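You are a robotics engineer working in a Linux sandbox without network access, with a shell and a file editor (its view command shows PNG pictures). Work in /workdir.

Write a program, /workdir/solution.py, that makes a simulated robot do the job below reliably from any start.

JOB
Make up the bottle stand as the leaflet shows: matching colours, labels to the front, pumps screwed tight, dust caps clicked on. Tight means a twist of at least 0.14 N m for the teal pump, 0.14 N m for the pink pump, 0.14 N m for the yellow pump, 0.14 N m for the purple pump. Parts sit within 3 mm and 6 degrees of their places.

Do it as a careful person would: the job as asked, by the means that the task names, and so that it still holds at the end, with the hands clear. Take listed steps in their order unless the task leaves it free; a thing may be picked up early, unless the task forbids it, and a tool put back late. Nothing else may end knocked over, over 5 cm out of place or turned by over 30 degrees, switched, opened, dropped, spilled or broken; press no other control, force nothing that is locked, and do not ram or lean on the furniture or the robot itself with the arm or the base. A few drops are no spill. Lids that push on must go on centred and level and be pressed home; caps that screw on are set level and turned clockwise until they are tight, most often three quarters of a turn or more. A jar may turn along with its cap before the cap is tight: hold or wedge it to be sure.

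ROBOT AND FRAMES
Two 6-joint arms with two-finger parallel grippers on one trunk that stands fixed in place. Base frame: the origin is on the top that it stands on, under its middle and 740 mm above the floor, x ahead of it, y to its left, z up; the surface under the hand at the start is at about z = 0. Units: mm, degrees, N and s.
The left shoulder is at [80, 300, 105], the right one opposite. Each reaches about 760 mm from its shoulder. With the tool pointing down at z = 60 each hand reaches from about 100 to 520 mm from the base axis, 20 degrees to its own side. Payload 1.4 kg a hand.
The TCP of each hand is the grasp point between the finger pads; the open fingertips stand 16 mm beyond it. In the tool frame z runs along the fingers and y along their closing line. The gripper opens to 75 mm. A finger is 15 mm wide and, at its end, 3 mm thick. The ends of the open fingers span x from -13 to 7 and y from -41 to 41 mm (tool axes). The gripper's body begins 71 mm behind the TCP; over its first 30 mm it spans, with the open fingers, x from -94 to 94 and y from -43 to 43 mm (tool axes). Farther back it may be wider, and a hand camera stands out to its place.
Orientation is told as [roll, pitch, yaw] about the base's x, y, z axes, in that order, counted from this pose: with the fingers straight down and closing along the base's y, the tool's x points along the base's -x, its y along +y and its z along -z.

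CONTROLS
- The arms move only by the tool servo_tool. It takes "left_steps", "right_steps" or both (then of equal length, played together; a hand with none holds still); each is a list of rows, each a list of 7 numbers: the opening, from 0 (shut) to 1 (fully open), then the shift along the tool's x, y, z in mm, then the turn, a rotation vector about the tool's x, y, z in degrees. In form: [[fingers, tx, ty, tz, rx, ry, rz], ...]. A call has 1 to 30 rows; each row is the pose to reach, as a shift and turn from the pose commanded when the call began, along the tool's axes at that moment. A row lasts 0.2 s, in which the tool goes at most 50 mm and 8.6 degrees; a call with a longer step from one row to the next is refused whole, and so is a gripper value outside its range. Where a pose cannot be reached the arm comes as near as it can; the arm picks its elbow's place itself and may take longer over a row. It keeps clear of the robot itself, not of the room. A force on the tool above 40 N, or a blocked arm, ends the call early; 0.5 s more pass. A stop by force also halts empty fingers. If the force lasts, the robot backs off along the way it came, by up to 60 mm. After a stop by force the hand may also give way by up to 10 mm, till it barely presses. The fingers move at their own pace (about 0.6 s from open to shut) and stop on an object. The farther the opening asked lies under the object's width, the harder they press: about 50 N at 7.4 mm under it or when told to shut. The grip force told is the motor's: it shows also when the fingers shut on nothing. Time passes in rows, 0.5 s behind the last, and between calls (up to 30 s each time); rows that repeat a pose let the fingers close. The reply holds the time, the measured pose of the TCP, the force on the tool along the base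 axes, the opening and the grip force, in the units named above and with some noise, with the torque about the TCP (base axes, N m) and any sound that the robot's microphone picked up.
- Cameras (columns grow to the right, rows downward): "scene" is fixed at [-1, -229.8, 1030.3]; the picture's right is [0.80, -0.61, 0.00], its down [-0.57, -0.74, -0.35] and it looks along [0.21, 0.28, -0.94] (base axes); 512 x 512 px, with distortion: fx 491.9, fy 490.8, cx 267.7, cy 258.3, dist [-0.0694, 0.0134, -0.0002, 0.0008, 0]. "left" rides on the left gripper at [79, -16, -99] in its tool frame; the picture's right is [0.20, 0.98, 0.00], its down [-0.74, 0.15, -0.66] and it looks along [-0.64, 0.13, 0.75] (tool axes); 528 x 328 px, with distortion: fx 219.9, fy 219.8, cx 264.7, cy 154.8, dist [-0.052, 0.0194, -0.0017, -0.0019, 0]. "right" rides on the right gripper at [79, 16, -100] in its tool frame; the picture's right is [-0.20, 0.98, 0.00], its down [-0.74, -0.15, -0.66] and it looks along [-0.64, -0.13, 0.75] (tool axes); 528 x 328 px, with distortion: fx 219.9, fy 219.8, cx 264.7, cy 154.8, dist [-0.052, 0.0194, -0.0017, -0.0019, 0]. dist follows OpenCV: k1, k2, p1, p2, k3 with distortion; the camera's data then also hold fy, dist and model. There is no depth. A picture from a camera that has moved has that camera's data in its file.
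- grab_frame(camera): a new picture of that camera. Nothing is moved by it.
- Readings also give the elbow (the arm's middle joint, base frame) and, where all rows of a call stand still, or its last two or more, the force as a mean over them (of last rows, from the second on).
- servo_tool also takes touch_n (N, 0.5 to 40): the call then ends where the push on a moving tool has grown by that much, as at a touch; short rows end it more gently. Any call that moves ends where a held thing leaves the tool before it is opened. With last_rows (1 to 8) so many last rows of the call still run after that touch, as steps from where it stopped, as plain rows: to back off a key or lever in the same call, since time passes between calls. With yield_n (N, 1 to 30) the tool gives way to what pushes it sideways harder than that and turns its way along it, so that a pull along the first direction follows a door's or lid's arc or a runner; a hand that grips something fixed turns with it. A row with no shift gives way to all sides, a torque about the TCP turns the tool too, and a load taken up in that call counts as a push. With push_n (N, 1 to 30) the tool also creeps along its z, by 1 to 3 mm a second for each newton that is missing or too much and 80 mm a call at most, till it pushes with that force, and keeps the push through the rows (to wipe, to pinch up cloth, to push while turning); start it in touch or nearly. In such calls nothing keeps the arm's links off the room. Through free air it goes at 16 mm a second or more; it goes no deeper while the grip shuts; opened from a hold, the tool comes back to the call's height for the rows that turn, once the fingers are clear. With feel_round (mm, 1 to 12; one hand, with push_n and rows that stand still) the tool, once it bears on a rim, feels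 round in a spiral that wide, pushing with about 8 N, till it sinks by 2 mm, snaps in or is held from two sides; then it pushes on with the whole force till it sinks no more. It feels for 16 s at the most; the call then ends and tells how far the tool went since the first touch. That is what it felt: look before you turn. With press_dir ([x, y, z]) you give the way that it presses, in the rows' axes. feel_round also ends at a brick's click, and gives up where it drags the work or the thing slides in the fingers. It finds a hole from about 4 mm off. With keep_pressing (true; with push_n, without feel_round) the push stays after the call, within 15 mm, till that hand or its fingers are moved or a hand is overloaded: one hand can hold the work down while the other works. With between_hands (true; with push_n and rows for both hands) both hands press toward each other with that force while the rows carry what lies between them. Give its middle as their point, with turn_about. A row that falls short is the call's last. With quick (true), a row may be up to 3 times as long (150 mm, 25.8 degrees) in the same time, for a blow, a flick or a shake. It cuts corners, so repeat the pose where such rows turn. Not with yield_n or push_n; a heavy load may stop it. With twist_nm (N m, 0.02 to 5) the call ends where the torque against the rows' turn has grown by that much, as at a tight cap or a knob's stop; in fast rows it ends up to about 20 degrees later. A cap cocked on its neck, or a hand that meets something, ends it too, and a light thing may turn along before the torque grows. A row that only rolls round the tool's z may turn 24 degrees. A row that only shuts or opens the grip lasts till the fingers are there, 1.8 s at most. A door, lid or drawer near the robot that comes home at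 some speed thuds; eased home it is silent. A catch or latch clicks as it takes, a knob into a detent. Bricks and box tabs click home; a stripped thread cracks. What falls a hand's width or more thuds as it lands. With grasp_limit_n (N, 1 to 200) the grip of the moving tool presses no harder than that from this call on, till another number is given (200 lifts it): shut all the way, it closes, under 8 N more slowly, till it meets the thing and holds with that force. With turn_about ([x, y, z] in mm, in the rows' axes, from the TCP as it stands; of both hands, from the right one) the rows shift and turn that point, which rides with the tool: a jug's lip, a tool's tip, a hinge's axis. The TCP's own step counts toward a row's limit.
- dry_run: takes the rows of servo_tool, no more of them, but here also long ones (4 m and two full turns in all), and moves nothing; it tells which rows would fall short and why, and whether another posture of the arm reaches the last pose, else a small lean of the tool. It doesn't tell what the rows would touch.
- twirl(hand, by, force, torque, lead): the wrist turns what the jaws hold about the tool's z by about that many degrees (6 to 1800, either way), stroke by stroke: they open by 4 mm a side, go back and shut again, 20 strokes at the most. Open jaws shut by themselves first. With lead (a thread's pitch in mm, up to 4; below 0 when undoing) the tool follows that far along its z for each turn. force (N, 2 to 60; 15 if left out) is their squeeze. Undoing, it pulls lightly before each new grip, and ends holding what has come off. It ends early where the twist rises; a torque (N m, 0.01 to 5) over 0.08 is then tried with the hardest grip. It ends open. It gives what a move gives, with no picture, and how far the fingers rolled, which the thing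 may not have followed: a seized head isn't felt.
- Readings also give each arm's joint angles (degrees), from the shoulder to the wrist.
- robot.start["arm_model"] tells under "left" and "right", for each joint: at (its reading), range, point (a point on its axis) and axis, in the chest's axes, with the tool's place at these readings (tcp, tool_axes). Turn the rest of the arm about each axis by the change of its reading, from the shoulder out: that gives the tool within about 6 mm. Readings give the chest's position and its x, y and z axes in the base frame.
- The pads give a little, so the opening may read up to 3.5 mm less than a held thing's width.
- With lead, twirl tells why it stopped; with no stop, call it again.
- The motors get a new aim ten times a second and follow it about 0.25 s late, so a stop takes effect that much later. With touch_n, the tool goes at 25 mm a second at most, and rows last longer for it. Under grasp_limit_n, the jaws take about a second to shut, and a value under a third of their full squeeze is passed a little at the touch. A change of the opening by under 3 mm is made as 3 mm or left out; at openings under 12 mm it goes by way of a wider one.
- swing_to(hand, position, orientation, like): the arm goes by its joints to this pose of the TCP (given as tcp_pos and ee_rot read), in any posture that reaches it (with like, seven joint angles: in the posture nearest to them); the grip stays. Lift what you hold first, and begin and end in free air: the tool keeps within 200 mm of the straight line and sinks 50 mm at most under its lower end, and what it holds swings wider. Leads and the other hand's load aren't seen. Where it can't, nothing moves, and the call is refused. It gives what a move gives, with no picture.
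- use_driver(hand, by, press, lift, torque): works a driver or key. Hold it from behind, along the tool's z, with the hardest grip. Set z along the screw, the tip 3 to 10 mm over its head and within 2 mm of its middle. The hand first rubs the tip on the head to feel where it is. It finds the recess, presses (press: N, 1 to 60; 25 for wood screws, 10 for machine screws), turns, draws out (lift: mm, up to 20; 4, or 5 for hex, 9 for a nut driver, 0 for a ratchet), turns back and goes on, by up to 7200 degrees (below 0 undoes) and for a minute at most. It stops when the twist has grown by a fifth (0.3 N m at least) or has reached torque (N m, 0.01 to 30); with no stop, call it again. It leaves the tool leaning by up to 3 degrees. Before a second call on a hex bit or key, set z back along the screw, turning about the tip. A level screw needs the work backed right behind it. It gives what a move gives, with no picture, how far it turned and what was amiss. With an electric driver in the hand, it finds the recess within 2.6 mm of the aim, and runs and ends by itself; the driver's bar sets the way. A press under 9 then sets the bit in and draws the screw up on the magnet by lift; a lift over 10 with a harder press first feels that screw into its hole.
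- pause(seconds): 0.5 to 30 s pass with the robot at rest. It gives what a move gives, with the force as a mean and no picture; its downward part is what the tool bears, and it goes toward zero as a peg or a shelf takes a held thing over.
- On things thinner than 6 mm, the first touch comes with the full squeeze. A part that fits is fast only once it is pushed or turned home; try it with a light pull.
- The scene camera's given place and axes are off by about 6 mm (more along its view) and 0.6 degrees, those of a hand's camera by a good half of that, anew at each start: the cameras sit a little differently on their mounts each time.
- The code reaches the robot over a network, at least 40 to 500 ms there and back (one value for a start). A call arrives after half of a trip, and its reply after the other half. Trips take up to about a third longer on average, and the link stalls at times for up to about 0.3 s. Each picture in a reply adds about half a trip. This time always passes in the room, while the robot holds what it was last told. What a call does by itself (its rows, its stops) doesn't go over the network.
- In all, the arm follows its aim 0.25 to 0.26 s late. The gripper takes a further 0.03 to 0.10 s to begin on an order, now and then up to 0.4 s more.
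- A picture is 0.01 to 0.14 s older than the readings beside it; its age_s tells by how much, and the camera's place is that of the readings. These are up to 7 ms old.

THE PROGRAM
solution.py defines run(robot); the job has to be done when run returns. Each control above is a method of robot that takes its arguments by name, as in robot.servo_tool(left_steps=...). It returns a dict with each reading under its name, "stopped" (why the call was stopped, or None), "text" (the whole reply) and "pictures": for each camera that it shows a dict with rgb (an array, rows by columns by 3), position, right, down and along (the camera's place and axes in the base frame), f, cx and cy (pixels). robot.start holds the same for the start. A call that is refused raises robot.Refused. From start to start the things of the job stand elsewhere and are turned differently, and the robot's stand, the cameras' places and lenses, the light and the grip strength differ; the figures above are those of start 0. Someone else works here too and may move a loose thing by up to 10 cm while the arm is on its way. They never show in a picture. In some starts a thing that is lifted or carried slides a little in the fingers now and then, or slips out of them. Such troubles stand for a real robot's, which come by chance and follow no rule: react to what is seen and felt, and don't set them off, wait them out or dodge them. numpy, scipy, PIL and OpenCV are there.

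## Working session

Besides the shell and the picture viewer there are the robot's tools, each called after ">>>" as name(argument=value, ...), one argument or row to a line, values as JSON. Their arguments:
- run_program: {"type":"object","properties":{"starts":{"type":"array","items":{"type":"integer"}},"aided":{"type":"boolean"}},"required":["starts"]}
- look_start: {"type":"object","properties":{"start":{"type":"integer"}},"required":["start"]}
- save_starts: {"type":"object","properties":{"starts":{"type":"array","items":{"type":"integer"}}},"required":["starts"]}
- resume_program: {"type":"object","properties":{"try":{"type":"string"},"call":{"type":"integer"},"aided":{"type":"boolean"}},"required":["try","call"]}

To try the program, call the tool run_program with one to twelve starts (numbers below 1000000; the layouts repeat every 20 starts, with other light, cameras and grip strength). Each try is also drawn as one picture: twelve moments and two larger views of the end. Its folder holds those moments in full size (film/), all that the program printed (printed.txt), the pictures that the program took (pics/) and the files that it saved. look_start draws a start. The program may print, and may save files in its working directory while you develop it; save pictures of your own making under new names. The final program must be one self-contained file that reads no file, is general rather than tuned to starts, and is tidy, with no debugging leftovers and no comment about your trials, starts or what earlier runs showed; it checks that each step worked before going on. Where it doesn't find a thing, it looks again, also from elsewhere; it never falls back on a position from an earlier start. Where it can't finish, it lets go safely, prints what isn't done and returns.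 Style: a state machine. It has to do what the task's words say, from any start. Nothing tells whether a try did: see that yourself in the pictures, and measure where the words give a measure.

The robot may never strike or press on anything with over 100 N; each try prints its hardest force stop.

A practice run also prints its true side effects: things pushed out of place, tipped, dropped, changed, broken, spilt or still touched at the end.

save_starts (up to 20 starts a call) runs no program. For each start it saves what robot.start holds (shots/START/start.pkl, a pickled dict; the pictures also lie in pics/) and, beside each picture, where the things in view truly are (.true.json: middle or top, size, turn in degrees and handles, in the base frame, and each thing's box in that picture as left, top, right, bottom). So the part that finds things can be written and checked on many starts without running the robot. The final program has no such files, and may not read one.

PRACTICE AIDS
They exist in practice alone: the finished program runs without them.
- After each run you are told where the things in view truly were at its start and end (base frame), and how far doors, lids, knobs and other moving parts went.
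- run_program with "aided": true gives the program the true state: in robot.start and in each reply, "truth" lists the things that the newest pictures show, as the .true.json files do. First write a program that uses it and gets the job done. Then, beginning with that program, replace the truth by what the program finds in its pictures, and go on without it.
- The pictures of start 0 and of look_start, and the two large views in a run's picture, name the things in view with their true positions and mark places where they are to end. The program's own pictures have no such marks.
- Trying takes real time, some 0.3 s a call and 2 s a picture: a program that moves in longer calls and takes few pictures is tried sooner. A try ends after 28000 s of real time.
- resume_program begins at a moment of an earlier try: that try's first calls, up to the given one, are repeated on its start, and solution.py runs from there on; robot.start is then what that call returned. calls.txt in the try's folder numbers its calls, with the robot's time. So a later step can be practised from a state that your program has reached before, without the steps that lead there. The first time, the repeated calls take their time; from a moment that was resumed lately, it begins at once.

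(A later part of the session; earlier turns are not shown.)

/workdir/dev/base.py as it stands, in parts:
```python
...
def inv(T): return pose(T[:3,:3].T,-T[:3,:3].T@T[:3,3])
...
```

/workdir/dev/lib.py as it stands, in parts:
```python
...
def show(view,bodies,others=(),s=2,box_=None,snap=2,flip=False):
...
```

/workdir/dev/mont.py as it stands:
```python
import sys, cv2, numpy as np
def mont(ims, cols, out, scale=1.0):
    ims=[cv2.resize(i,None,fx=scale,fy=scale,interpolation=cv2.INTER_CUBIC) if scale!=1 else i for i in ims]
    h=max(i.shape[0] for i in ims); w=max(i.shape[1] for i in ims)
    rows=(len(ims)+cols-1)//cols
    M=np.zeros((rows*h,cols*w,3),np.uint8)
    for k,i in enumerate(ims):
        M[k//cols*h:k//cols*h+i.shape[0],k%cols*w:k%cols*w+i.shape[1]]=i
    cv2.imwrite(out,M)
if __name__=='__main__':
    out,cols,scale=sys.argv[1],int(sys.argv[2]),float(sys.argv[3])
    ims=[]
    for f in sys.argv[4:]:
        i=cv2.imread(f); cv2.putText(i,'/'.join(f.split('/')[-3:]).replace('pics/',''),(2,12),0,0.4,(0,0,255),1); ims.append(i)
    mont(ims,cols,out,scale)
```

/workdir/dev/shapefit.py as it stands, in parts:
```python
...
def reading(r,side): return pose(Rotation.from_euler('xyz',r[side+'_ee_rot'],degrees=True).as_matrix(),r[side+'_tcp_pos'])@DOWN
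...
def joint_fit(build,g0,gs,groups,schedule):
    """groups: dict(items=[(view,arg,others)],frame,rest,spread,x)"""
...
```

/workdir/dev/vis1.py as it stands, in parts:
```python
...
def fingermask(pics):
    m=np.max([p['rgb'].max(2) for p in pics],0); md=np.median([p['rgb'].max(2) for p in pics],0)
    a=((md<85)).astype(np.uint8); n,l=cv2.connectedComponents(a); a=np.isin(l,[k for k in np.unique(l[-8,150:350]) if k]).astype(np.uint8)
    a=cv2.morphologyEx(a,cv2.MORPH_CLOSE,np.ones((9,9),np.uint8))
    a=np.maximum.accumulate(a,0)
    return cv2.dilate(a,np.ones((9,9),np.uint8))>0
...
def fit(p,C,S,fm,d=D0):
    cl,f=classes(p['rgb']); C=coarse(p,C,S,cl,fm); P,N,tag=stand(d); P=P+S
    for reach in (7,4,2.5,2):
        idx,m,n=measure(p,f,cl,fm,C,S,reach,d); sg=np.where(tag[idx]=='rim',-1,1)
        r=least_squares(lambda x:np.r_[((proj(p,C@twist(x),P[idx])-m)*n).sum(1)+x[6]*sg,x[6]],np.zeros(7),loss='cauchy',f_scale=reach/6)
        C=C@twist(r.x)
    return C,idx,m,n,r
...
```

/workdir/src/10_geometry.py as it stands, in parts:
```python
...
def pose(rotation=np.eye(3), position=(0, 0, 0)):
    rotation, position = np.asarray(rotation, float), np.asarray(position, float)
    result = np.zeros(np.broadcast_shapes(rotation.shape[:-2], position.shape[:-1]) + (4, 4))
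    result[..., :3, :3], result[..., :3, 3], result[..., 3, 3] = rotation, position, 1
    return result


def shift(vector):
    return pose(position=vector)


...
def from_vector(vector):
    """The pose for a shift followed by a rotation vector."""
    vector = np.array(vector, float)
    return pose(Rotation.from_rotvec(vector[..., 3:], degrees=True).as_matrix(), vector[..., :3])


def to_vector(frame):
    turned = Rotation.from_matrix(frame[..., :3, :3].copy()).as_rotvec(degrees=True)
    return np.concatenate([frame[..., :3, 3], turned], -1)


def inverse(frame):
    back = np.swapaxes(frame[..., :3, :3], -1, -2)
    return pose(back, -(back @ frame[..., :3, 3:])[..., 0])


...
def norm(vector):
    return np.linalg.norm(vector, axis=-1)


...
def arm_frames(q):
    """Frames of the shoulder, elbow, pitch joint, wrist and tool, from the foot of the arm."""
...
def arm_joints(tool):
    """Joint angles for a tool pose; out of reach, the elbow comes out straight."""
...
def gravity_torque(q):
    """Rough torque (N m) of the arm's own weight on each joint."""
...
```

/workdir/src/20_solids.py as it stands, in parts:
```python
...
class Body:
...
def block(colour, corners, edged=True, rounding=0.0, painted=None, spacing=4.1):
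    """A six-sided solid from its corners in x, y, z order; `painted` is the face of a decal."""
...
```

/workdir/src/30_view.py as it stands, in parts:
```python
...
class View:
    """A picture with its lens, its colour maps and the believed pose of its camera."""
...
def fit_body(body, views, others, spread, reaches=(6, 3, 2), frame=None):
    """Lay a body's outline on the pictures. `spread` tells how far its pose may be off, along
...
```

```bash
cd /workdir; cat > src/25_shapes.py <<'E'
@functools.lru_cache(maxsize=64)
def hand_solids(opening):
    """The fingers and the palm in the tool frame."""
    solids = [box(DARK, (-94, 14), (-50, 50), (-101, -60), edged=False)]
    for side, level in itertools.product((1, -1), range(3)):
        corners = [[xs[i], side * (opening / 2 + ys[j]), z] for i in (0, 1) for j in (0, 1)
                   for z, xs, ys in FINGER_SECTIONS[level:level + 2]]
        solids.append(block(DARK, corners, edged=level < 2, spacing=2.9))
    return solids


FINGER_SECTIONS = [(16.0, (-6.0, 5.5), (0.0, 3.2)), (-2.3, (-21.9, 3.9), (0.2, 6.15)),
                   (-40.0, (-56.5, 7.0), (2.8, 17.8)), (-62.0, (-94.0, 12.0), (3.0, 28.0))]


E
cat > src/40_calibration.py <<'E'
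# ---------------------------------------------------------------------------
# Calibration: from what the motors read to where the hand truly is
# ---------------------------------------------------------------------------

class Calibration:
    """Joint zeros, sag, base play, foot pose and hand pose, fitted to sightings of the stand."""

    USUAL = np.r_[np.zeros(6), 0, 0.4, 0, 0.7, 0.5, 0, -0.13, np.zeros(12)]
    SPREAD = np.r_[1.5, 2, 4, 4, 3, 4, 0.01, 0.3, 0.4, 0.4, 0.5, 0.01, 0.06,
                   20, 10, 8, 0.3, 0.3, 0.01, 0.8, 0.8, 0.8, 0.3, 0.3, 0.3]
    SCATTER = np.r_[0.35, 0.35, 0.35, 0.07, 0.07, 0.07]

    def __init__(self, foot, mount):
        self.foot, self.mount = shift(foot), mount
        self.values = self.USUAL.copy()
        self.covariance = np.diag(self.SPREAD ** 2)
        self.sightings = []

    def joint_errors(self, q, slack, values):
        errors = values[..., :6] + values[..., 6:12] * gravity_torque(q)
        errors[..., 0] += values[..., 12] * slack
        return errors

    def tool(self, q, slack=0.0, values=None):
        """The true tool pose; `slack` (-1 to 1) tells which way the base joint last ran."""
        values = self.values if values is None else values
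        hand = arm_frames(q + self.joint_errors(q, slack, values))[-1]
        foot, tip = (from_vector(part.reshape(-1, 6)).reshape(values.shape[:-1] + (4, 4))
                     for part in (values[..., 13:19], values[..., 19:25]))
        return self.foot @ foot @ hand @ tip

    def joints(self, tool, slack=0.0):
        """The readings at which the tool truly has this pose."""
        foot, tip = from_vector(self.values[13:25].reshape(2, 6))
        q = true = arm_joints(inverse(self.foot @ foot) @ tool @ inverse(tip))
        for _ in range(3):
            q = true - self.joint_errors(q, slack, self.values)
        return q

    def doubt(self, q):
        """How far the camera's pose may be off at these readings, along and about its axes."""
        samples = self.values + np.linalg.cholesky(self.covariance).T
        moved = inverse(self.tool(q) @ self.mount) @ self.tool(q, 0.0, samples) @ self.mount
        return np.hypot(norm(to_vector(moved).T), 2 * self.SCATTER)

    def learn(self, q, slack, camera, information):
        """Take in a measured camera pose."""
        scatter = np.linalg.inv(information / 2 + 1e-4 * np.eye(6)) + np.diag(self.SCATTER ** 2)
        self.sightings.append((q, slack, inverse(camera), np.linalg.inv(np.linalg.cholesky(scatter))))
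        q, slack, seen, whiten = (np.array(column) for column in zip(*self.sightings))
        nudges = np.vstack([0 * self.values, 1e-2 * np.eye(len(self.values))])[:, None]
        prior = np.diag(self.SPREAD ** -2.0)
        for tolerance in (1e4, 200, 20, 20):
            cameras = self.tool(q, slack, self.values + nudges) @ self.mount
            errors = to_vector((seen @ cameras).reshape(-1, 4, 4)).reshape(len(nudges), -1, 6, 1)
            errors = (whiten @ errors)[..., 0]
            errors = errors / np.sqrt(1 + dot(errors[0], errors[0]) / tolerance)[:, None]
            errors = errors.reshape(len(nudges), -1)
            slopes = (errors[1:] - errors[0]) / 1e-2
            self.covariance = np.linalg.inv(slopes @ slopes.T + prior)
            self.values = self.values - self.covariance @ (
                slopes @ errors[0] + prior @ (self.values - self.USUAL))


E
cat > dev/fit_stand.py <<'E'
from shapefit import *
import vis1
def stand(d,arg=None):
    h=d['h']; r=d['r']; L=d['L']; p=d['p']; z0=d['z0']
    S=[box(WHITE,(-d['front'],-p),(-L,L),(z0,h),rounding=r),box(WHITE,(p,d['back']),(-L,L),(z0,h),rounding=r),box(DARK,(-22,22),(-130,130),(0,28),edged=False)]
    ys=[-L]+[(i-1.5)*68+s*d['py'] for i in range(4) for s in (-1,1)]+[L]
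    S+=[box(WHITE,(-p,p),ys[2*i:2*i+2],(z0,h),rounding=r) for i in range(5)]
    S+=[box(i,(d['tx']-d['tw'],d['tx']+d['tw']),((1.5-i)*68-d['th'],(1.5-i)*68+d['th']),(33,d['tz']),painted=Z,spacing=2.9) for i in range(4)]
    return S
g0=dict(h=34,r=1.5,L=140.5,p=21,py=21,z0=0.5,front=60,back=45.7,tx=-41.7,tw=10,th=20,tz=34.2)
def load(d,side,y):
    start,log=pickle.load(open(d+'/log.pkl','rb')); it=[]; foot=np.array([60,300 if side=='left' else -300,0.]); slack=0; qo=None; ro=None
    for k,sd,G,r in log:
        if k=='go':
            T=reading(r,side); q=arm_joints(shift(-foot)@T); 
            if qo is not None: slack=float(np.clip(slack+(q[0]-qo[0])/.15,-1,1))
            qo=q; last=r
        elif side in r['pictures']: it.append(dict(p=r['pictures'][side],T=T,q=q,slack=slack,o=last[side+'_opening']))
    Xg=inverse(it[0]['T'])@View(it[0]['p']).pose; vs=[View(i['p']) for i in it[:3]]
    for v in vs: v.pose=Xg
    f=fit_body(Body(hand_solids(75),np.eye(4)),vs,[],[3.5]*3+[.35]*3,(20,12,6,3,2),Xg)
    return it,inverse(f.pose)@Xg,foot
if __name__=='__main__':
    groups=[];arms=[]
    for d,y in (('003_start0',50),('003_start5',0),('003_start12',0),('003_start9',300),('004_start20',50)):
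        for side in ('left','right'):
            if (y,side)==(300,'right'): continue
            it,mount,foot=load('/workdir/runs/'+d,side,y); it=it[:22]; fm=vis1.fingermask([i['p'] for i in it]); S=np.array([320,y,0.]); mine=[]
            for i in it:
                v=View(i['p']); v.pose=vis1.fit(i['p'],v.pose,S,fm)[0]; v.robot_parts=[Body(hand_solids(75),v.pose@inverse(mount))]
                mine.append(dict(items=[(v,0,[])],frame=v.pose,rest=inverse(v.pose)@shift(S),spread=np.array([20]*3+[5]*3),x=np.zeros(6),S=S,i=i))
            groups+=mine; arms.append((d,side,mount,foot,mine))
    d=joint_fit(stand,g0,{'*':2,'h':.001,'tz':.05},groups,[3,2,2,2])
    for name,side,mount,foot,mine in arms:
      for tl in (1,.01):
        cal=Calibration(foot,mount); cal.SPREAD[16:18]=tl; Cs=[]
        for G in mine:
            v=G['items'][0][0]; f=fit_body(Body(stand(d),G['pose']),[v],[],[20]*3+[5]*3,(2,),v.pose); C=shift(G['S'])@inverse(f.pose)@v.pose; Cs.append(C); cal.learn(G['i']['q'],G['i']['slack'],C,f.information)
        E=[]
        for G,C in zip(mine,Cs):
            M=cal.tool(G['i']['q'],G['i']['slack'])@mount; S=shift(G['S']+[0,0,80]); E.append(to_vector(inverse(S)@M@inverse(C)@S))
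        print(name,side,np.sqrt(np.mean(np.square(E),0)),cal.values)
    mont([show(G['items'][0][0],[Body(stand(d),G['pose'])],box_=(0,0,528,200)) for G in groups[25::40]],2,'/workdir/tmp/a.png')
E
cd dev; time python3 fit_stand.py
```

```text
n 46772 med 0.095 in 0.968
h=34.00(0.00) r=3.27(0.11) L=141.00(0.03) p=21.22(0.03) py=21.29(0.03) z0=0.86(0.11) front=60.62(0.04) back=46.09(0.04) tx=-41.70(2.00) tw=10.00(2.00) th=20.00(2.00) tz=34.20(0.05)
003_start0 left [0.69 0.65 0.81 0.2  0.42 0.16] [  1.01  -0.31  -1.1   -5.78  -2.85  -0.32   0.     0.02   0.24   0.18   1.47   0.    -0.09 -23.65   3.38   6.7    0.44   0.53   0.     0.29   0.03  -0.2   -0.04   0.17  -0.  ]
003_start0 left [0.66 0.75 0.95 0.25 0.43 0.17] [  0.93   0.05  -0.84  -5.86  -2.76  -0.28   0.     0.04   0.21   0.35   2.04   0.    -0.09 -22.52   2.55   6.22   0.     0.     0.     0.03  -0.12   0.37  -0.08   0.26   0.01]
003_start0 right [0.52 0.55 0.48 0.16 0.31 0.12] [-0.67  0.35 -1.56  2.37  0.96 -3.27  0.    0.03  0.29  0.21  1.62  0.   -0.14 10.27 -2.05  3.14  0.04  0.38 -0.    0.98  0.26 -0.8   0.1  -0.02 -0.01]
003_start0 right [0.52 0.53 0.62 0.15 0.36 0.13] [-0.59  0.36 -1.25  2.41  1.06 -3.39  0.    0.03  0.25  0.16  1.83  0.   -0.14 11.61 -2.49  2.26  0.    0.   -0.    0.82  0.15 -0.69  0.05  0.02  0.  ]
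003_start5 left [0.52 0.45 1.   0.14 0.82 0.11] [ 0.19  0.82 -0.81  0.93  0.44 -2.97  0.    0.03  0.18  0.28  1.26  0.   -0.15  5.48 -3.06  3.83 -0.   -0.26  0.    0.9   0.13 -0.39 -0.03  0.07  0.  ]
003_start5 left [0.52 0.41 1.07 0.16 0.87 0.11] [ 0.21  0.77 -1.17  0.98  0.49 -3.    0.    0.03  0.23  0.25  1.06  0.   -0.15  4.85 -3.19  4.13  0.   -0.    0.    0.96  0.06 -0.57 -0.05  0.05  0.01]
003_start5 right [0.48 0.74 0.47 0.14 0.4  0.12] [ 0.07  0.69 -2.02  1.5  -0.37  2.91  0.    0.02  0.27  0.19  1.24  0.   -0.12  3.78  1.61  3.11 -0.16  0.32  0.    0.93  0.06 -0.64  0.07 -0.13 -0.02]
003_start5 right [0.47 0.82 0.44 0.15 0.43 0.12] [ 0.12  0.81 -1.89  1.47 -0.35  2.86  0.    0.03  0.26  0.2   1.55  0.   -0.13  4.66  1.76  2.75 -0.    0.    0.    0.76  0.04 -0.3   0.05 -0.08 -0.02]
003_start12 left [0.6  0.81 1.25 0.23 0.97 0.16] [ 0.1   0.2  -0.9   3.97  0.53  1.79  0.    0.02  0.15  0.41  1.31  0.   -0.14 16.01  1.31  1.83  0.26  0.64  0.    0.7   0.01 -0.66  0.11  0.05 -0.01]
003_start12 left [0.64 0.99 1.3  0.27 0.95 0.16] [ 0.01  0.49 -0.34  3.92  0.48  1.89  0.    0.02  0.07  0.53  1.9   0.   -0.14 17.67  1.08  0.99  0.    0.    0.    0.44  0.01  0.01  0.11  0.14 -0.01]
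003_start12 right [0.47 0.55 0.49 0.14 0.39 0.11] [ 0.24  0.15 -1.11  1.43 -1.66  1.31  0.    0.03  0.21  0.29  1.2   0.   -0.13  5.18  3.35  3.96  0.    0.6   0.    0.86  0.17 -0.63  0.21 -0.19 -0.03]
003_start12 right [0.57 0.72 0.57 0.14 0.52 0.13] [ 0.31  0.22 -0.6   1.43 -1.52  1.18  0.    0.04  0.14  0.22  1.54  0.   -0.13  6.94  2.81  2.97  0.    0.01  0.    0.58  0.04 -0.31  0.13 -0.13 -0.01]
003_start9 left [0.41 0.35 0.73 0.25 0.4  0.18] [ 0.01  0.86 -1.57  2.62  0.43 -2.91  0.    0.03  0.25  0.2   1.29  0.   -0.12 11.09 -3.21 -0.99 -0.09 -0.51  0.    0.45  0.13 -0.91  0.09  0.23  0.  ]
003_start9 left [0.43 0.45 0.76 0.26 0.4  0.2 ] [ 0.03  0.55 -0.97  2.45  0.39 -2.9   0.    0.03  0.17  0.2   0.6   0.   -0.12 10.25 -2.98 -0.11 -0.   -0.    0.    0.6   0.05 -1.68  0.07  0.12  0.01]
004_start20 left [0.66 0.61 0.8  0.24 0.42 0.14] [  1.13  -0.06  -0.97  -5.85  -2.88  -0.3    0.     0.01   0.19   0.18   1.32   0.    -0.1  -24.69   3.44   7.28   0.48   0.48   0.     0.66   0.12  -0.19  -0.16   0.11  -0.01]
004_start20 left [0.63 0.75 0.91 0.31 0.45 0.14] [  1.06   0.29  -0.92  -5.86  -2.8   -0.27   0.     0.03   0.19   0.35   1.92   0.    -0.1  -23.64   2.52   6.59   0.     0.     0.     0.39  -0.06   0.46  -0.22   0.21   0.01]
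004_start20 right [0.53 0.45 0.48 0.18 0.32 0.12] [-0.66  0.34 -1.43  2.33  0.96 -3.25  0.    0.03  0.27  0.23  1.6   0.   -0.12 10.4  -2.    2.72  0.05  0.3  -0.    1.02  0.23 -0.9   0.11 -0.13 -0.01]
004_start20 right [0.52 0.47 0.55 0.17 0.34 0.13] [-0.6   0.35 -1.26  2.39  1.03 -3.35  0.    0.03  0.24  0.18  1.77  0.   -0.13 11.45 -2.37  1.96  0.    0.   -0.    0.9   0.14 -0.83  0.06 -0.11  0.  ]
real	0m53.744s
user	0m52.272s
sys	0m2.617s
```

```bash
cd /workdir && ls src dev runs && wc -l src/*
```

```text
dev:
base.py
cal1.py
cal2.py
cal3.py
col1.py
crop.py
e1.py
e2.py
e3.py
fit_finger.py
fit_stand.py
lib.py
mont.py
shapefit.py
t1.py
vis0.py
vis1.py

runs:
002_start0
003_start0
003_start12
003_start5
003_start9
004_start20

src:
10_geometry.py
20_solids.py
25_shapes.py
30_view.py
40_calibration.py
  161 src/10_geometry.py
  113 src/20_solids.py
   15 src/25_shapes.py
  205 src/30_view.py
   64 src/40_calibration.py
  558 total
```

```bash
cd /workdir && cat src/10_geometry.py src/20_solids.py src/25_shapes.py
```

```text
import functools
import itertools
from dataclasses import dataclass, field

import cv2
import numpy as np
from scipy.optimize import least_squares
from scipy.spatial import ConvexHull
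from scipy.spatial.transform import Rotation

# ---------------------------------------------------------------------------
# Poses (4 x 4 matrices, mm and degrees; most helpers also take stacks of them)
# ---------------------------------------------------------------------------

X, Y, Z = np.eye(3)


def pose(rotation=np.eye(3), position=(0, 0, 0)):
    rotation, position = np.asarray(rotation, float), np.asarray(position, float)
    result = np.zeros(np.broadcast_shapes(rotation.shape[:-2], position.shape[:-1]) + (4, 4))
    result[..., :3, :3], result[..., :3, 3], result[..., 3, 3] = rotation, position, 1
    return result


def shift(vector):
    return pose(position=vector)


def turn(axis, degrees):
    """A turn about the x, y or z axis (0, 1, 2)."""
    angle = np.radians(degrees)
    result = np.zeros(np.shape(angle) + (4, 4)) + np.eye(4)
    a, b = (axis + 1) % 3, (axis + 2) % 3
    result[..., a, a] = result[..., b, b] = np.cos(angle)
    result[..., b, a] = np.sin(angle)
    result[..., a, b] = -np.sin(angle)
    return result


def from_vector(vector):
    """The pose for a shift followed by a rotation vector."""
    vector = np.array(vector, float)
    return pose(Rotation.from_rotvec(vector[..., 3:], degrees=True).as_matrix(), vector[..., :3])


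def to_vector(frame):
    turned = Rotation.from_matrix(frame[..., :3, :3].copy()).as_rotvec(degrees=True)
    return np.concatenate([frame[..., :3, 3], turned], -1)


def inverse(frame):
    back = np.swapaxes(frame[..., :3, :3], -1, -2)
    return pose(back, -(back @ frame[..., :3, 3:])[..., 0])


def apply(frame, points):
    points = np.asarray(points, float)
    if points.ndim == 1:
        return frame[..., :3, :3] @ points + frame[..., :3, 3]
    return points @ np.swapaxes(frame[..., :3, :3], -1, -2) + frame[..., None, :3, 3]


def norm(vector):
    return np.linalg.norm(vector, axis=-1)


def unit(vector):
    return vector / (norm(vector)[..., None] + 1e-12)


def dot(a, b):
    return (a * b).sum(-1)


def wrap(degrees, period=360):
    return (degrees + period / 2) % period - period / 2


def bearing(vector):
    return np.degrees(np.arctan2(vector[..., 1], vector[..., 0]))


def angle_between(a, b):
    return np.degrees(np.arccos(np.clip(dot(unit(a), unit(b)), -1, 1)))


def tilt_of(frame):
    return angle_between(frame[..., :3, 2], Z)


def standing(position, yaw=0.0):
    return shift(position) @ turn(2, yaw)


# ---------------------------------------------------------------------------
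# Arm kinematics. Joints: base, shoulder, elbow, wrist pitch, wrist swing, roll
# ---------------------------------------------------------------------------

DOWN = pose(np.diag([-1.0, 1.0, -1.0]))
SHOULDER = np.array([20.0, 0.0, 105.0])      # from the foot of the base axis
UPPER_ARM = np.array([0.0, 0.0, 264.0])
FOREARM = np.array([-60.0, 0.0, 245.0])
WRIST_LINK = 74.1
WRIST_TO_TCP = np.array([44.0, 0.0, 166.3])
JOINT_LOW = np.array([-145.0, -88.0, 2.0, -88.0, -88.0, -118.0])
JOINT_HIGH = np.array([145.0, 118.0, 175.0, 88.0, 88.0, 118.0])
ELBOW_STRAIGHT = np.degrees(np.arctan2(-FOREARM[0], FOREARM[2]))


def tool_pose(position, yaw, lean):
    """Fingers down, heading `yaw`, their tips swung ahead by `lean` about the closing line."""
    return standing(position, yaw) @ turn(1, -np.asarray(lean, float)) @ DOWN


def arm_frames(q):
    """Frames of the shoulder, elbow, pitch joint, wrist and tool, from the foot of the arm."""
    shoulder = turn(2, q[..., 0]) @ shift(SHOULDER) @ turn(1, q[..., 1])
    elbow = shoulder @ shift(UPPER_ARM) @ turn(1, q[..., 2])
    pitch = elbow @ shift(FOREARM) @ turn(1, q[..., 3] - 180)
    wrist = pitch @ shift(-WRIST_LINK * Z) @ turn(0, q[..., 4])
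    return shoulder, elbow, pitch, wrist, wrist @ turn(2, q[..., 5]) @ DOWN @ shift(WRIST_TO_TCP)


def arm_joints(tool):
    """Joint angles for a tool pose; out of reach, the elbow comes out straight."""
    wrist = apply(tool, -WRIST_TO_TCP)
    base = bearing(wrist)
    local = turn(2, -base) @ tool @ DOWN
    pitch = np.arctan2(local[..., 0, 2], local[..., 2, 2])
    swing = -np.arcsin(np.clip(local[..., 1, 2], -1, 1))
    roll = np.arctan2(local[..., 1, 0], local[..., 1, 1])
    out = norm(wrist[..., :2]) + WRIST_LINK * np.sin(pitch) - SHOULDER[0]
    up = wrist[..., 2] + WRIST_LINK * np.cos(pitch) - SHOULDER[2]
    a, b = norm(UPPER_ARM), norm(FOREARM)
    bend = np.arccos(np.clip((out ** 2 + up ** 2 - a * a - b * b) / (2 * a * b), -1, 1))
    shoulder = np.degrees(np.arctan2(out, up) - np.arctan2(b * np.sin(bend), a + b * np.cos(bend)))
    elbow = np.degrees(bend) + ELBOW_STRAIGHT
    return np.stack([base, shoulder, elbow, np.degrees(pitch) + 180 - shoulder - elbow,
                     np.degrees(swing), np.degrees(roll)], -1)


def joint_margin(q):
    """Degrees left to the nearest joint end or to a nearly straight elbow."""
    ends = np.minimum(q - JOINT_LOW, JOINT_HIGH - q).min(-1)
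    return np.minimum(ends, (q[..., 2] - ELBOW_STRAIGHT - 12) / 2)


def gravity_torque(q):
    """Rough torque (N m) of the arm's own weight on each joint."""
    shoulder, elbow, pitch, wrist, tool = arm_frames(q)
    weights = [(14.0, apply(shoulder, UPPER_ARM / 2)), (10.0, apply(elbow, FOREARM / 2)),
               (4.5, pitch[..., :3, 3]), (4.0, wrist[..., :3, 3]),
               (7.0, apply(tool, [-40, 0, -100]))]
    torque = np.zeros(q.shape)
    for index, (frame, axis) in enumerate([(shoulder, 1), (elbow, 1), (pitch, 1), (wrist, 0)]):
        moment = sum(weight * (at - frame[..., :3, 3]) for weight, at in weights[index:]) / 1000
        torque[..., index + 1] = (moment[..., 0] * frame[..., 1, axis]
                                  - moment[..., 1] * frame[..., 0, axis])
    return torque


# ---------------------------------------------------------------------------
# Shapes: convex solids that serve for seeing, hiding and clearance alike
# ---------------------------------------------------------------------------

TEAL, PINK, YELLOW, PURPLE, WHITE, GREY, DARK, WOOD, TABLE = range(9)
SET_COLOURS = {TEAL: "teal", PINK: "pink", YELLOW: "yellow", PURPLE: "purple"}


@dataclass
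class Edges:
    """Samples along edges, each between a face and a side, rounded by `radius`."""
    points: np.ndarray
    face: np.ndarray
    side: np.ndarray
    radius: float = 0.0
    painted: bool = False       # shows wherever its face does, not only on the outline

    def seen_from(self, eye):
        """Points and outward directions of the samples that show as a border."""
        sight = unit(eye - self.points)
        face, side = dot(sight, self.face), dot(sight, self.side)
        if self.painted:
            return self.points[face > 0.15], self.side[face > 0.15]
        outward = unit(abs(side)[:, None] * self.face + abs(face)[:, None] * self.side)
        points = self.points + self.radius * (outward - self.face - self.side)
        return points[face * side < 0], outward[face * side < 0]


@dataclass
class Flanks:
    """The two sides of a cylinder about the z axis."""
    radius: float
    heights: np.ndarray

    def seen_from(self, eye):
        spread = np.arccos(min(self.radius / (norm(eye[:2]) + 1e-9), 1.0))
        angles = np.arctan2(eye[1], eye[0]) + np.repeat([spread, -spread], len(self.heights))
        outward = np.stack([np.cos(angles), np.sin(angles), 0 * angles], 1)
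        return self.radius * outward + np.tile(self.heights, 2)[:, None] * Z, outward


class Solid:
    """A convex solid of one colour, with the edges by which it is located."""

    def __init__(self, colour, corners, edges=()):
        self.colour, self.corners, self.edges = colour, np.asarray(corners, float), list(edges)
        planes = np.unique(ConvexHull(self.corners).equations.round(5), axis=0)
        self.normals, self.offsets = planes[:, :3], planes[:, 3]
        self.centre = self.corners.mean(0)
        self.radius = norm(self.corners - self.centre).max()

    def distance(self, points):
        """A lower bound of the distance to the solid, negative inside."""
        return (points @ self.normals.T + self.offsets).max(-1)

    def depth(self, eye, rays):
        """How far each ray runs before it meets the solid."""
        slope = self.normals @ rays.T
        with np.errstate(divide="ignore", invalid="ignore"):
            run = -(self.normals @ eye + self.offsets)[:, None] / slope
        enter = np.where(slope < 0, run, -np.inf).max(0)
        leave = np.where(slope >= 0, run, np.inf).min(0)
        return np.where((enter < leave) & (enter > 0), enter, np.inf)


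@dataclass(eq=False)
class Body:
    solids: list
    pose: np.ndarray


def block(colour, corners, edged=True, rounding=0.0, painted=None, spacing=4.1):
    """A six-sided solid from its corners in x, y, z order; `painted` is the face of a decal."""
    corners = np.array(corners, float)
    grid = corners.reshape(2, 2, 2, 3)
    normals = {}
    for axis, end in itertools.product(range(3), range(2)):
        face = grid.take(end, axis)
        normal = unit(np.cross(face[1, 1] - face[0, 0], face[1, 0] - face[0, 1]))
        normals[axis, end] = normal * np.sign(normal @ (face.mean((0, 1)) - corners.mean(0)))
    samples = []
    for first, second in itertools.permutations(normals, 2):
        wanted = first < second if painted is None else normals[first] @ painted > 0.9
        if wanted and first[0] != second[0]:
            ends = dict([first, second])
            start, stop = grid[tuple(ends.get(axis, slice(None)) for axis in range(3))]
            for point in np.linspace(start, stop, int(norm(stop - start) / spacing) + 3)[1:-1]:
                samples.append([point, normals[first], normals[second]])
    edges = [Edges(*np.swapaxes(samples, 0, 1), rounding, painted is not None)] if edged else []
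    return Solid(colour, corners, edges)


def box(colour, xs, ys, zs, **style):
    return block(colour, list(itertools.product(xs, ys, zs)), **style)


def ring(count):
    angles = np.arange(count) * 2 * np.pi / count
    return np.stack([np.cos(angles), np.sin(angles), 0 * angles], 1)


def rim(radius, height, face, rounding=0.0, painted=False):
    side = ring(36)
    return Edges(radius * side + height * Z, np.tile(face, (36, 1)), side, rounding, painted)


def cylinder(colour, radius, low, high, edged=True, rounding=0.0):
    corners = np.vstack([radius * ring(16) + height * Z for height in (low, high)])
    edges = [rim(radius, low, -Z, rounding), rim(radius, high, Z, rounding),
             Flanks(radius, np.linspace(low, high, int((high - low) / 2) + 3)[1:-1])]
    return Solid(colour, corners, edges if edged else [])


@functools.lru_cache(maxsize=64)
def hand_solids(opening):
    """The fingers and the palm in the tool frame."""
    solids = [box(DARK, (-94, 14), (-50, 50), (-101, -60), edged=False)]
    for side, level in itertools.product((1, -1), range(3)):
        corners = [[xs[i], side * (opening / 2 + ys[j]), z] for i in (0, 1) for j in (0, 1)
                   for z, xs, ys in FINGER_SECTIONS[level:level + 2]]
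        solids.append(block(DARK, corners, edged=level < 2, spacing=2.9))
    return solids


FINGER_SECTIONS = [(16.0, (-6.0, 5.5), (0.0, 3.2)), (-2.3, (-21.9, 3.9), (0.2, 6.15)),
                   (-40.0, (-56.5, 7.0), (2.8, 17.8)), (-62.0, (-94.0, 12.0), (3.0, 28.0))]
```

```bash
cd /workdir && cat src/30_view.py src/40_calibration.py
```

```text
# ---------------------------------------------------------------------------
# Pictures
# ---------------------------------------------------------------------------

TABLE_TINT = np.array([0.84, 1.0, 1.18])
EDGE_NOISE = 0.6            # pixels


def sample(image, pixels):
    """Bilinear values of an image at any array of pixels; zero outside it."""
    flat = pixels.reshape(-1, 2).astype(np.float32)
    grid = np.zeros((len(flat) // 256 + 1, 256, 2), np.float32)
    grid.reshape(-1, 2)[:len(flat)] = flat
    values = cv2.remap(image, grid, None, cv2.INTER_LINEAR).reshape((-1,) + image.shape[2:])
    return values[:len(flat)].reshape(pixels.shape[:-1] + image.shape[2:])


def colour_maps(image):
    """One soft mask per colour, with light and colour cast judged by the blue table."""
    hue, strength, light = cv2.split(cv2.cvtColor(image[::3, ::3], cv2.COLOR_RGB2HSV))
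    blue = image[::3, ::3][(hue > 195) & (hue < 240) & (strength > 0.1) & (light > 0.22)]
    table = np.median(blue, 0) if len(blue) > 200 else TABLE_TINT * 0.45
    balanced = (image * TABLE_TINT / table / TABLE_TINT[2]).astype(np.float32)
    hue, strength, light = cv2.split(cv2.cvtColor(balanced, cv2.COLOR_RGB2HSV))

    def tinted(low, high, least, darkest):
        return ((hue - low) % 360 < high - low) & (strength > least) & (light > darkest)

    masks = {
        TEAL: tinted(150, 197, 0.33, 0.15),
        PINK: tinted(322, 373, 0.2, 0.45),
        YELLOW: tinted(35, 68, 0.5, 0.4) & (hue + 60 * strength > 73),
        PURPLE: tinted(241, 300, 0.22, 0.3),
        TABLE: tinted(197, 235, 0.17, 0.35),
        WHITE: (strength < 0.3) & (light > 0.9) & ~tinted(130, 375, 0.12, 0),
        GREY: (strength < 0.19) & (light > 0.68) & ~tinted(270, 480, 0.06, 0),
    }
    masks[WOOD] = tinted(14, 40, 0.3, 0.25) & ~masks[YELLOW]
    masks[DARK] = (light < 0.8) & ~np.any(list(masks.values()), 0)
    return {colour: cv2.GaussianBlur(mask.astype(np.uint8) * 255, (0, 0), 0.7)
            for colour, mask in masks.items()}


class View:
    """A picture with its lens, its colour maps and the believed pose of its camera."""

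    def __init__(self, picture):
        axes = np.array([picture["right"], picture["down"], picture["along"]], float).T
        self.pose = pose(Rotation.from_matrix(axes).as_matrix(), picture["position"])
        self.focal = np.array([picture["f"], picture.get("fy", picture["f"])], float)
        self.centre = np.array([picture["cx"], picture["cy"]], float)
        self.lens = np.array(picture.get("dist", np.zeros(5)), float)
        self.image = cv2.GaussianBlur(np.asarray(picture["rgb"], np.float32) / 255, (0, 0), 0.7)
        self.size = np.array(self.image.shape[1::-1])
        self.colours = colour_maps(self.image)
        self.robot_parts = []

    def distort(self, points):
        k1, k2, p1, p2, k3 = self.lens
        x, y = points[..., 0], points[..., 1]
        r2 = np.minimum(x * x + y * y, 4.0)
        gain = 1 + r2 * (k1 + r2 * (k2 + r2 * k3)) + 2 * (p1 * y + p2 * x).clip(-0.1, 0.1)
        return np.stack([x * gain + p2 * r2, y * gain + p1 * r2], -1)

    def pixels_of(self, local):
        """Pixels of points given in the camera's frame."""
        flat = local[..., :2] / np.maximum(local[..., 2:], 1.0)
        return self.distort(flat) * self.focal + self.centre

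    def project(self, points):
        return self.pixels_of(apply(inverse(self.pose), points))

    def rays(self, pixels):
        flat = seen = (pixels - self.centre) / self.focal
        for _ in range(4):
            flat = flat + seen - self.distort(flat)
        return unit(flat @ self.pose[:3, :2].T + self.pose[:3, 2])

    def on_level(self, pixels, height):
        """Where the rays through these pixels meet a level plane."""
        rays, eye = self.rays(pixels), self.pose[:3, 3]
        return eye + rays * (height - eye[2]) / np.minimum(rays[..., 2:], -1e-3)

    def shows(self, pixels, border=2):
        return ((pixels >= border) & (pixels <= self.size - 1 - border)).all(-1)

    def cast(self, pixels, bodies):
        """Depth and colour of what the bodies put at these pixels, and which body it is."""
        rays = self.rays(pixels)
        depth = np.full(len(rays), np.inf)
        colour, owner = np.full(len(rays), TABLE), np.full(len(rays), -1)
        for index, body in enumerate(bodies):
            eye = (self.pose[:3, 3] - body.pose[:3, 3]) @ body.pose[:3, :3]
            local = rays @ body.pose[:3, :3]
            for solid in body.solids:
                towards = solid.centre - eye
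                reach = towards @ towards - solid.radius ** 2
                near = np.flatnonzero(local @ towards > (np.sqrt(reach) if reach > 0 else -np.inf))
                if len(near):
                    run = solid.depth(eye, local[near])
                    first = run < depth[near]
                    hit = near[first]
                    depth[hit], colour[hit], owner[hit] = run[first], solid.colour, index
        return depth, colour, owner

    def share_of(self, colours, pixels):
        """How much each row of pixels shows its row's colour."""
        result = np.zeros(pixels.shape[:-1])
        for colour in np.unique(colours):
            result[colours == colour] = sample(self.colours[colour], pixels[colours == colour]) / 255
        return result


class Outline:
    """The borders that a body should show in a view, and where the picture has them."""

    def __init__(self, view, body, others):
        self.view = view
        eye = apply(inverse(body.pose), view.pose[:3, 3])
        parts = [(*edges.seen_from(eye), solid.colour)
                 for solid in body.solids for edges in solid.edges]
        points, outward = (np.vstack([part[k] for part in parts]) for k in (0, 1))
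        colours = np.concatenate([np.full(len(part[0]), part[2]) for part in parts])
        to_camera = inverse(view.pose) @ body.pose
        local = apply(to_camera, points)
        pixels = view.pixels_of(local)
        along, across = (view.pixels_of(apply(to_camera, points + 0.1 * way)) - pixels
                         for way in (np.cross(outward, unit(eye - points)), outward))
        normals = unit(along[:, ::-1] * [1, -1])
        normals *= np.sign(dot(normals, across))[:, None]

        shown = np.flatnonzero(view.shows(pixels, 4) & (local[:, 2] > 15))
        probes = pixels[shown, None] + np.array([-1.3, 2, -3.5, 3.5])[:, None] * normals[shown, None]
        depth, colour, owner = (values.reshape(-1, 4) for values in view.cast(
            probes.reshape(-1, 2), [body, *others, *view.robot_parts]))
        nearer = depth < norm(local[shown])[:, None] - np.where(owner == 0, 14, 2)
        shown = shown[(owner[:, 0] == 0) & (colour[:, 0] == colours[shown])
                      & (colour[:, 1] != colours[shown]) & ~nearer[:, 1]
                      & ~(nearer & (owner != 0)).any(1)]
        self.points, self.colours = points[shown], colours[shown]
        self.pixels, self.normals = pixels[shown], normals[shown]
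        self.found = np.zeros(len(shown), bool)

    def snap(self, reach):
        """Move each pixel to the likeliest border within `reach` of it."""
        steps = np.arange(-reach - 2, reach + 2.1, 0.5)
        line = self.pixels[:, None] + steps[:, None] * self.normals[:, None]
        profile, share = sample(self.view.image, line), self.view.share_of(self.colours, line)
        contrast = norm(profile[:, 6:-2] - profile[:, 2:-6]) * self.view.shows(line[:, 4:-4])
        leaving = share[:, :-8] * (1 - 0.8 * share[:, 8:])
        steps, rows = steps[4:-4], np.arange(len(line))
        peak = contrast >= np.maximum(np.roll(contrast, 1, 1), np.roll(contrast, -1, 1))
        peak[:, [0, -1]] = False
        score = peak * np.sqrt(contrast) * (0.15 + leaving) * np.exp(-0.5 * (steps / reach) ** 2)
        best = score.argmax(1).clip(1, len(steps) - 2)
        before, top, after = (contrast[rows, best + k] for k in (-1, 0, 1))
        offset = steps[best] + 0.25 * ((before - after) / (before - 2 * top + after - 1e-9)).clip(-1, 1)
        self.pixels = self.pixels + offset[:, None] * self.normals
        self.found = peak[rows, best] & (top > 0.035) & (
            (leaving[rows, best] > 0.15) | np.isin(self.colours, (GREY, WHITE, DARK)))
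        self.weights = self.found * np.minimum(top / 0.12, 1)

    def misfit(self, body_pose):
        """Pixels by which the body, so placed, misses each found border."""
        pixels = self.view.pixels_of(apply(inverse(self.view.pose) @ body_pose, self.points))
        return dot(pixels - self.pixels, self.normals)


@dataclass
class Fit:
    pose: np.ndarray
    matched: int                # border samples that agree with the pose
    expected: int
    information: np.ndarray

    @property
    def support(self):
        return self.matched / (self.expected + 4)


def fit_body(body, views, others, spread, reaches=(6, 3, 2), frame=None):
    """Lay a body's outline on the pictures. `spread` tells how far its pose may be off, along
    and about the axes of `frame` (its own, if none is given)."""
    frame = body.pose if frame is None else frame
    rest = inverse(frame) @ body.pose
    prior = np.diag(np.maximum(spread, 1e-3) ** -2.0)
    nudges = np.vstack([np.zeros(6), 1e-2 * np.eye(6)])
    change = np.zeros(6)
    for reach in reaches:
        moved = Body(body.solids, frame @ from_vector(change) @ rest)
        outlines = [Outline(view, moved, others) for view in views]
        for outline in outlines:
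            outline.snap(reach)
        weights = np.concatenate([outline.weights for outline in outlines])
        for scale in np.maximum(reach * np.array([0.6, 0.35, 0.2, 0.2]), 0.4):
            poses = frame @ from_vector(change + nudges) @ rest
            misfits = np.hstack([outline.misfit(poses) for outline in outlines])
            slopes = (misfits[1:] - misfits[0]) / 1e-2
            weighted = slopes * weights / (1 + (misfits[0] / scale) ** 2) ** 1.5 / EDGE_NOISE ** 2
            information = weighted @ slopes.T
            change = change - np.linalg.solve(information + prior, weighted @ misfits[0] + prior @ change)
    matched = int(((weights > 0) & (abs(misfits[0]) < 1.0)).sum())
    return Fit(frame @ from_vector(change) @ rest, matched, len(weights), information)


# ---------------------------------------------------------------------------
# Calibration: from what the motors read to where the hand truly is
# ---------------------------------------------------------------------------

class Calibration:
    """Joint zeros, sag, base play, foot pose and hand pose, fitted to sightings of the stand."""

    USUAL = np.r_[np.zeros(6), 0, 0.4, 0, 0.7, 0.5, 0, -0.13, np.zeros(12)]
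    SPREAD = np.r_[1.5, 2, 4, 4, 3, 4, 0.01, 0.3, 0.4, 0.4, 0.5, 0.01, 0.06,
                   20, 10, 8, 0.3, 0.3, 0.01, 0.8, 0.8, 0.8, 0.3, 0.3, 0.3]
    SCATTER = np.r_[0.35, 0.35, 0.35, 0.07, 0.07, 0.07]

    def __init__(self, foot, mount):
        self.foot, self.mount = shift(foot), mount
        self.values = self.USUAL.copy()
        self.covariance = np.diag(self.SPREAD ** 2)
        self.sightings = []

    def joint_errors(self, q, slack, values):
        errors = values[..., :6] + values[..., 6:12] * gravity_torque(q)
        errors[..., 0] += values[..., 12] * slack
        return errors

    def tool(self, q, slack=0.0, values=None):
        """The true tool pose; `slack` (-1 to 1) tells which way the base joint last ran."""
        values = self.values if values is None else values
        hand = arm_frames(q + self.joint_errors(q, slack, values))[-1]
        foot, tip = (from_vector(part.reshape(-1, 6)).reshape(values.shape[:-1] + (4, 4))
                     for part in (values[..., 13:19], values[..., 19:25]))
        return self.foot @ foot @ hand @ tip

    def joints(self, tool, slack=0.0):
        """The readings at which the tool truly has this pose."""
        foot, tip = from_vector(self.values[13:25].reshape(2, 6))
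        q = true = arm_joints(inverse(self.foot @ foot) @ tool @ inverse(tip))
        for _ in range(3):
            q = true - self.joint_errors(q, slack, self.values)
        return q

    def doubt(self, q):
        """How far the camera's pose may be off at these readings, along and about its axes."""
        samples = self.values + np.linalg.cholesky(self.covariance).T
        moved = inverse(self.tool(q) @ self.mount) @ self.tool(q, 0.0, samples) @ self.mount
        return np.hypot(norm(to_vector(moved).T), 2 * self.SCATTER)

    def learn(self, q, slack, camera, information):
        """Take in a measured camera pose."""
        scatter = np.linalg.inv(information / 2 + 1e-4 * np.eye(6)) + np.diag(self.SCATTER ** 2)
        self.sightings.append((q, slack, inverse(camera), np.linalg.inv(np.linalg.cholesky(scatter))))
        q, slack, seen, whiten = (np.array(column) for column in zip(*self.sightings))
        nudges = np.vstack([0 * self.values, 1e-2 * np.eye(len(self.values))])[:, None]
        prior = np.diag(self.SPREAD ** -2.0)
        for tolerance in (1e4, 200, 20, 20):
            cameras = self.tool(q, slack, self.values + nudges) @ self.mount
            errors = to_vector((seen @ cameras).reshape(-1, 4, 4)).reshape(len(nudges), -1, 6, 1)
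            errors = (whiten @ errors)[..., 0]
            errors = errors / np.sqrt(1 + dot(errors[0], errors[0]) / tolerance)[:, None]
            errors = errors.reshape(len(nudges), -1)
            slopes = (errors[1:] - errors[0]) / 1e-2
            self.covariance = np.linalg.inv(slopes @ slopes.T + prior)
            self.values = self.values - self.covariance @ (
                slopes @ errors[0] + prior @ (self.values - self.USUAL))
```

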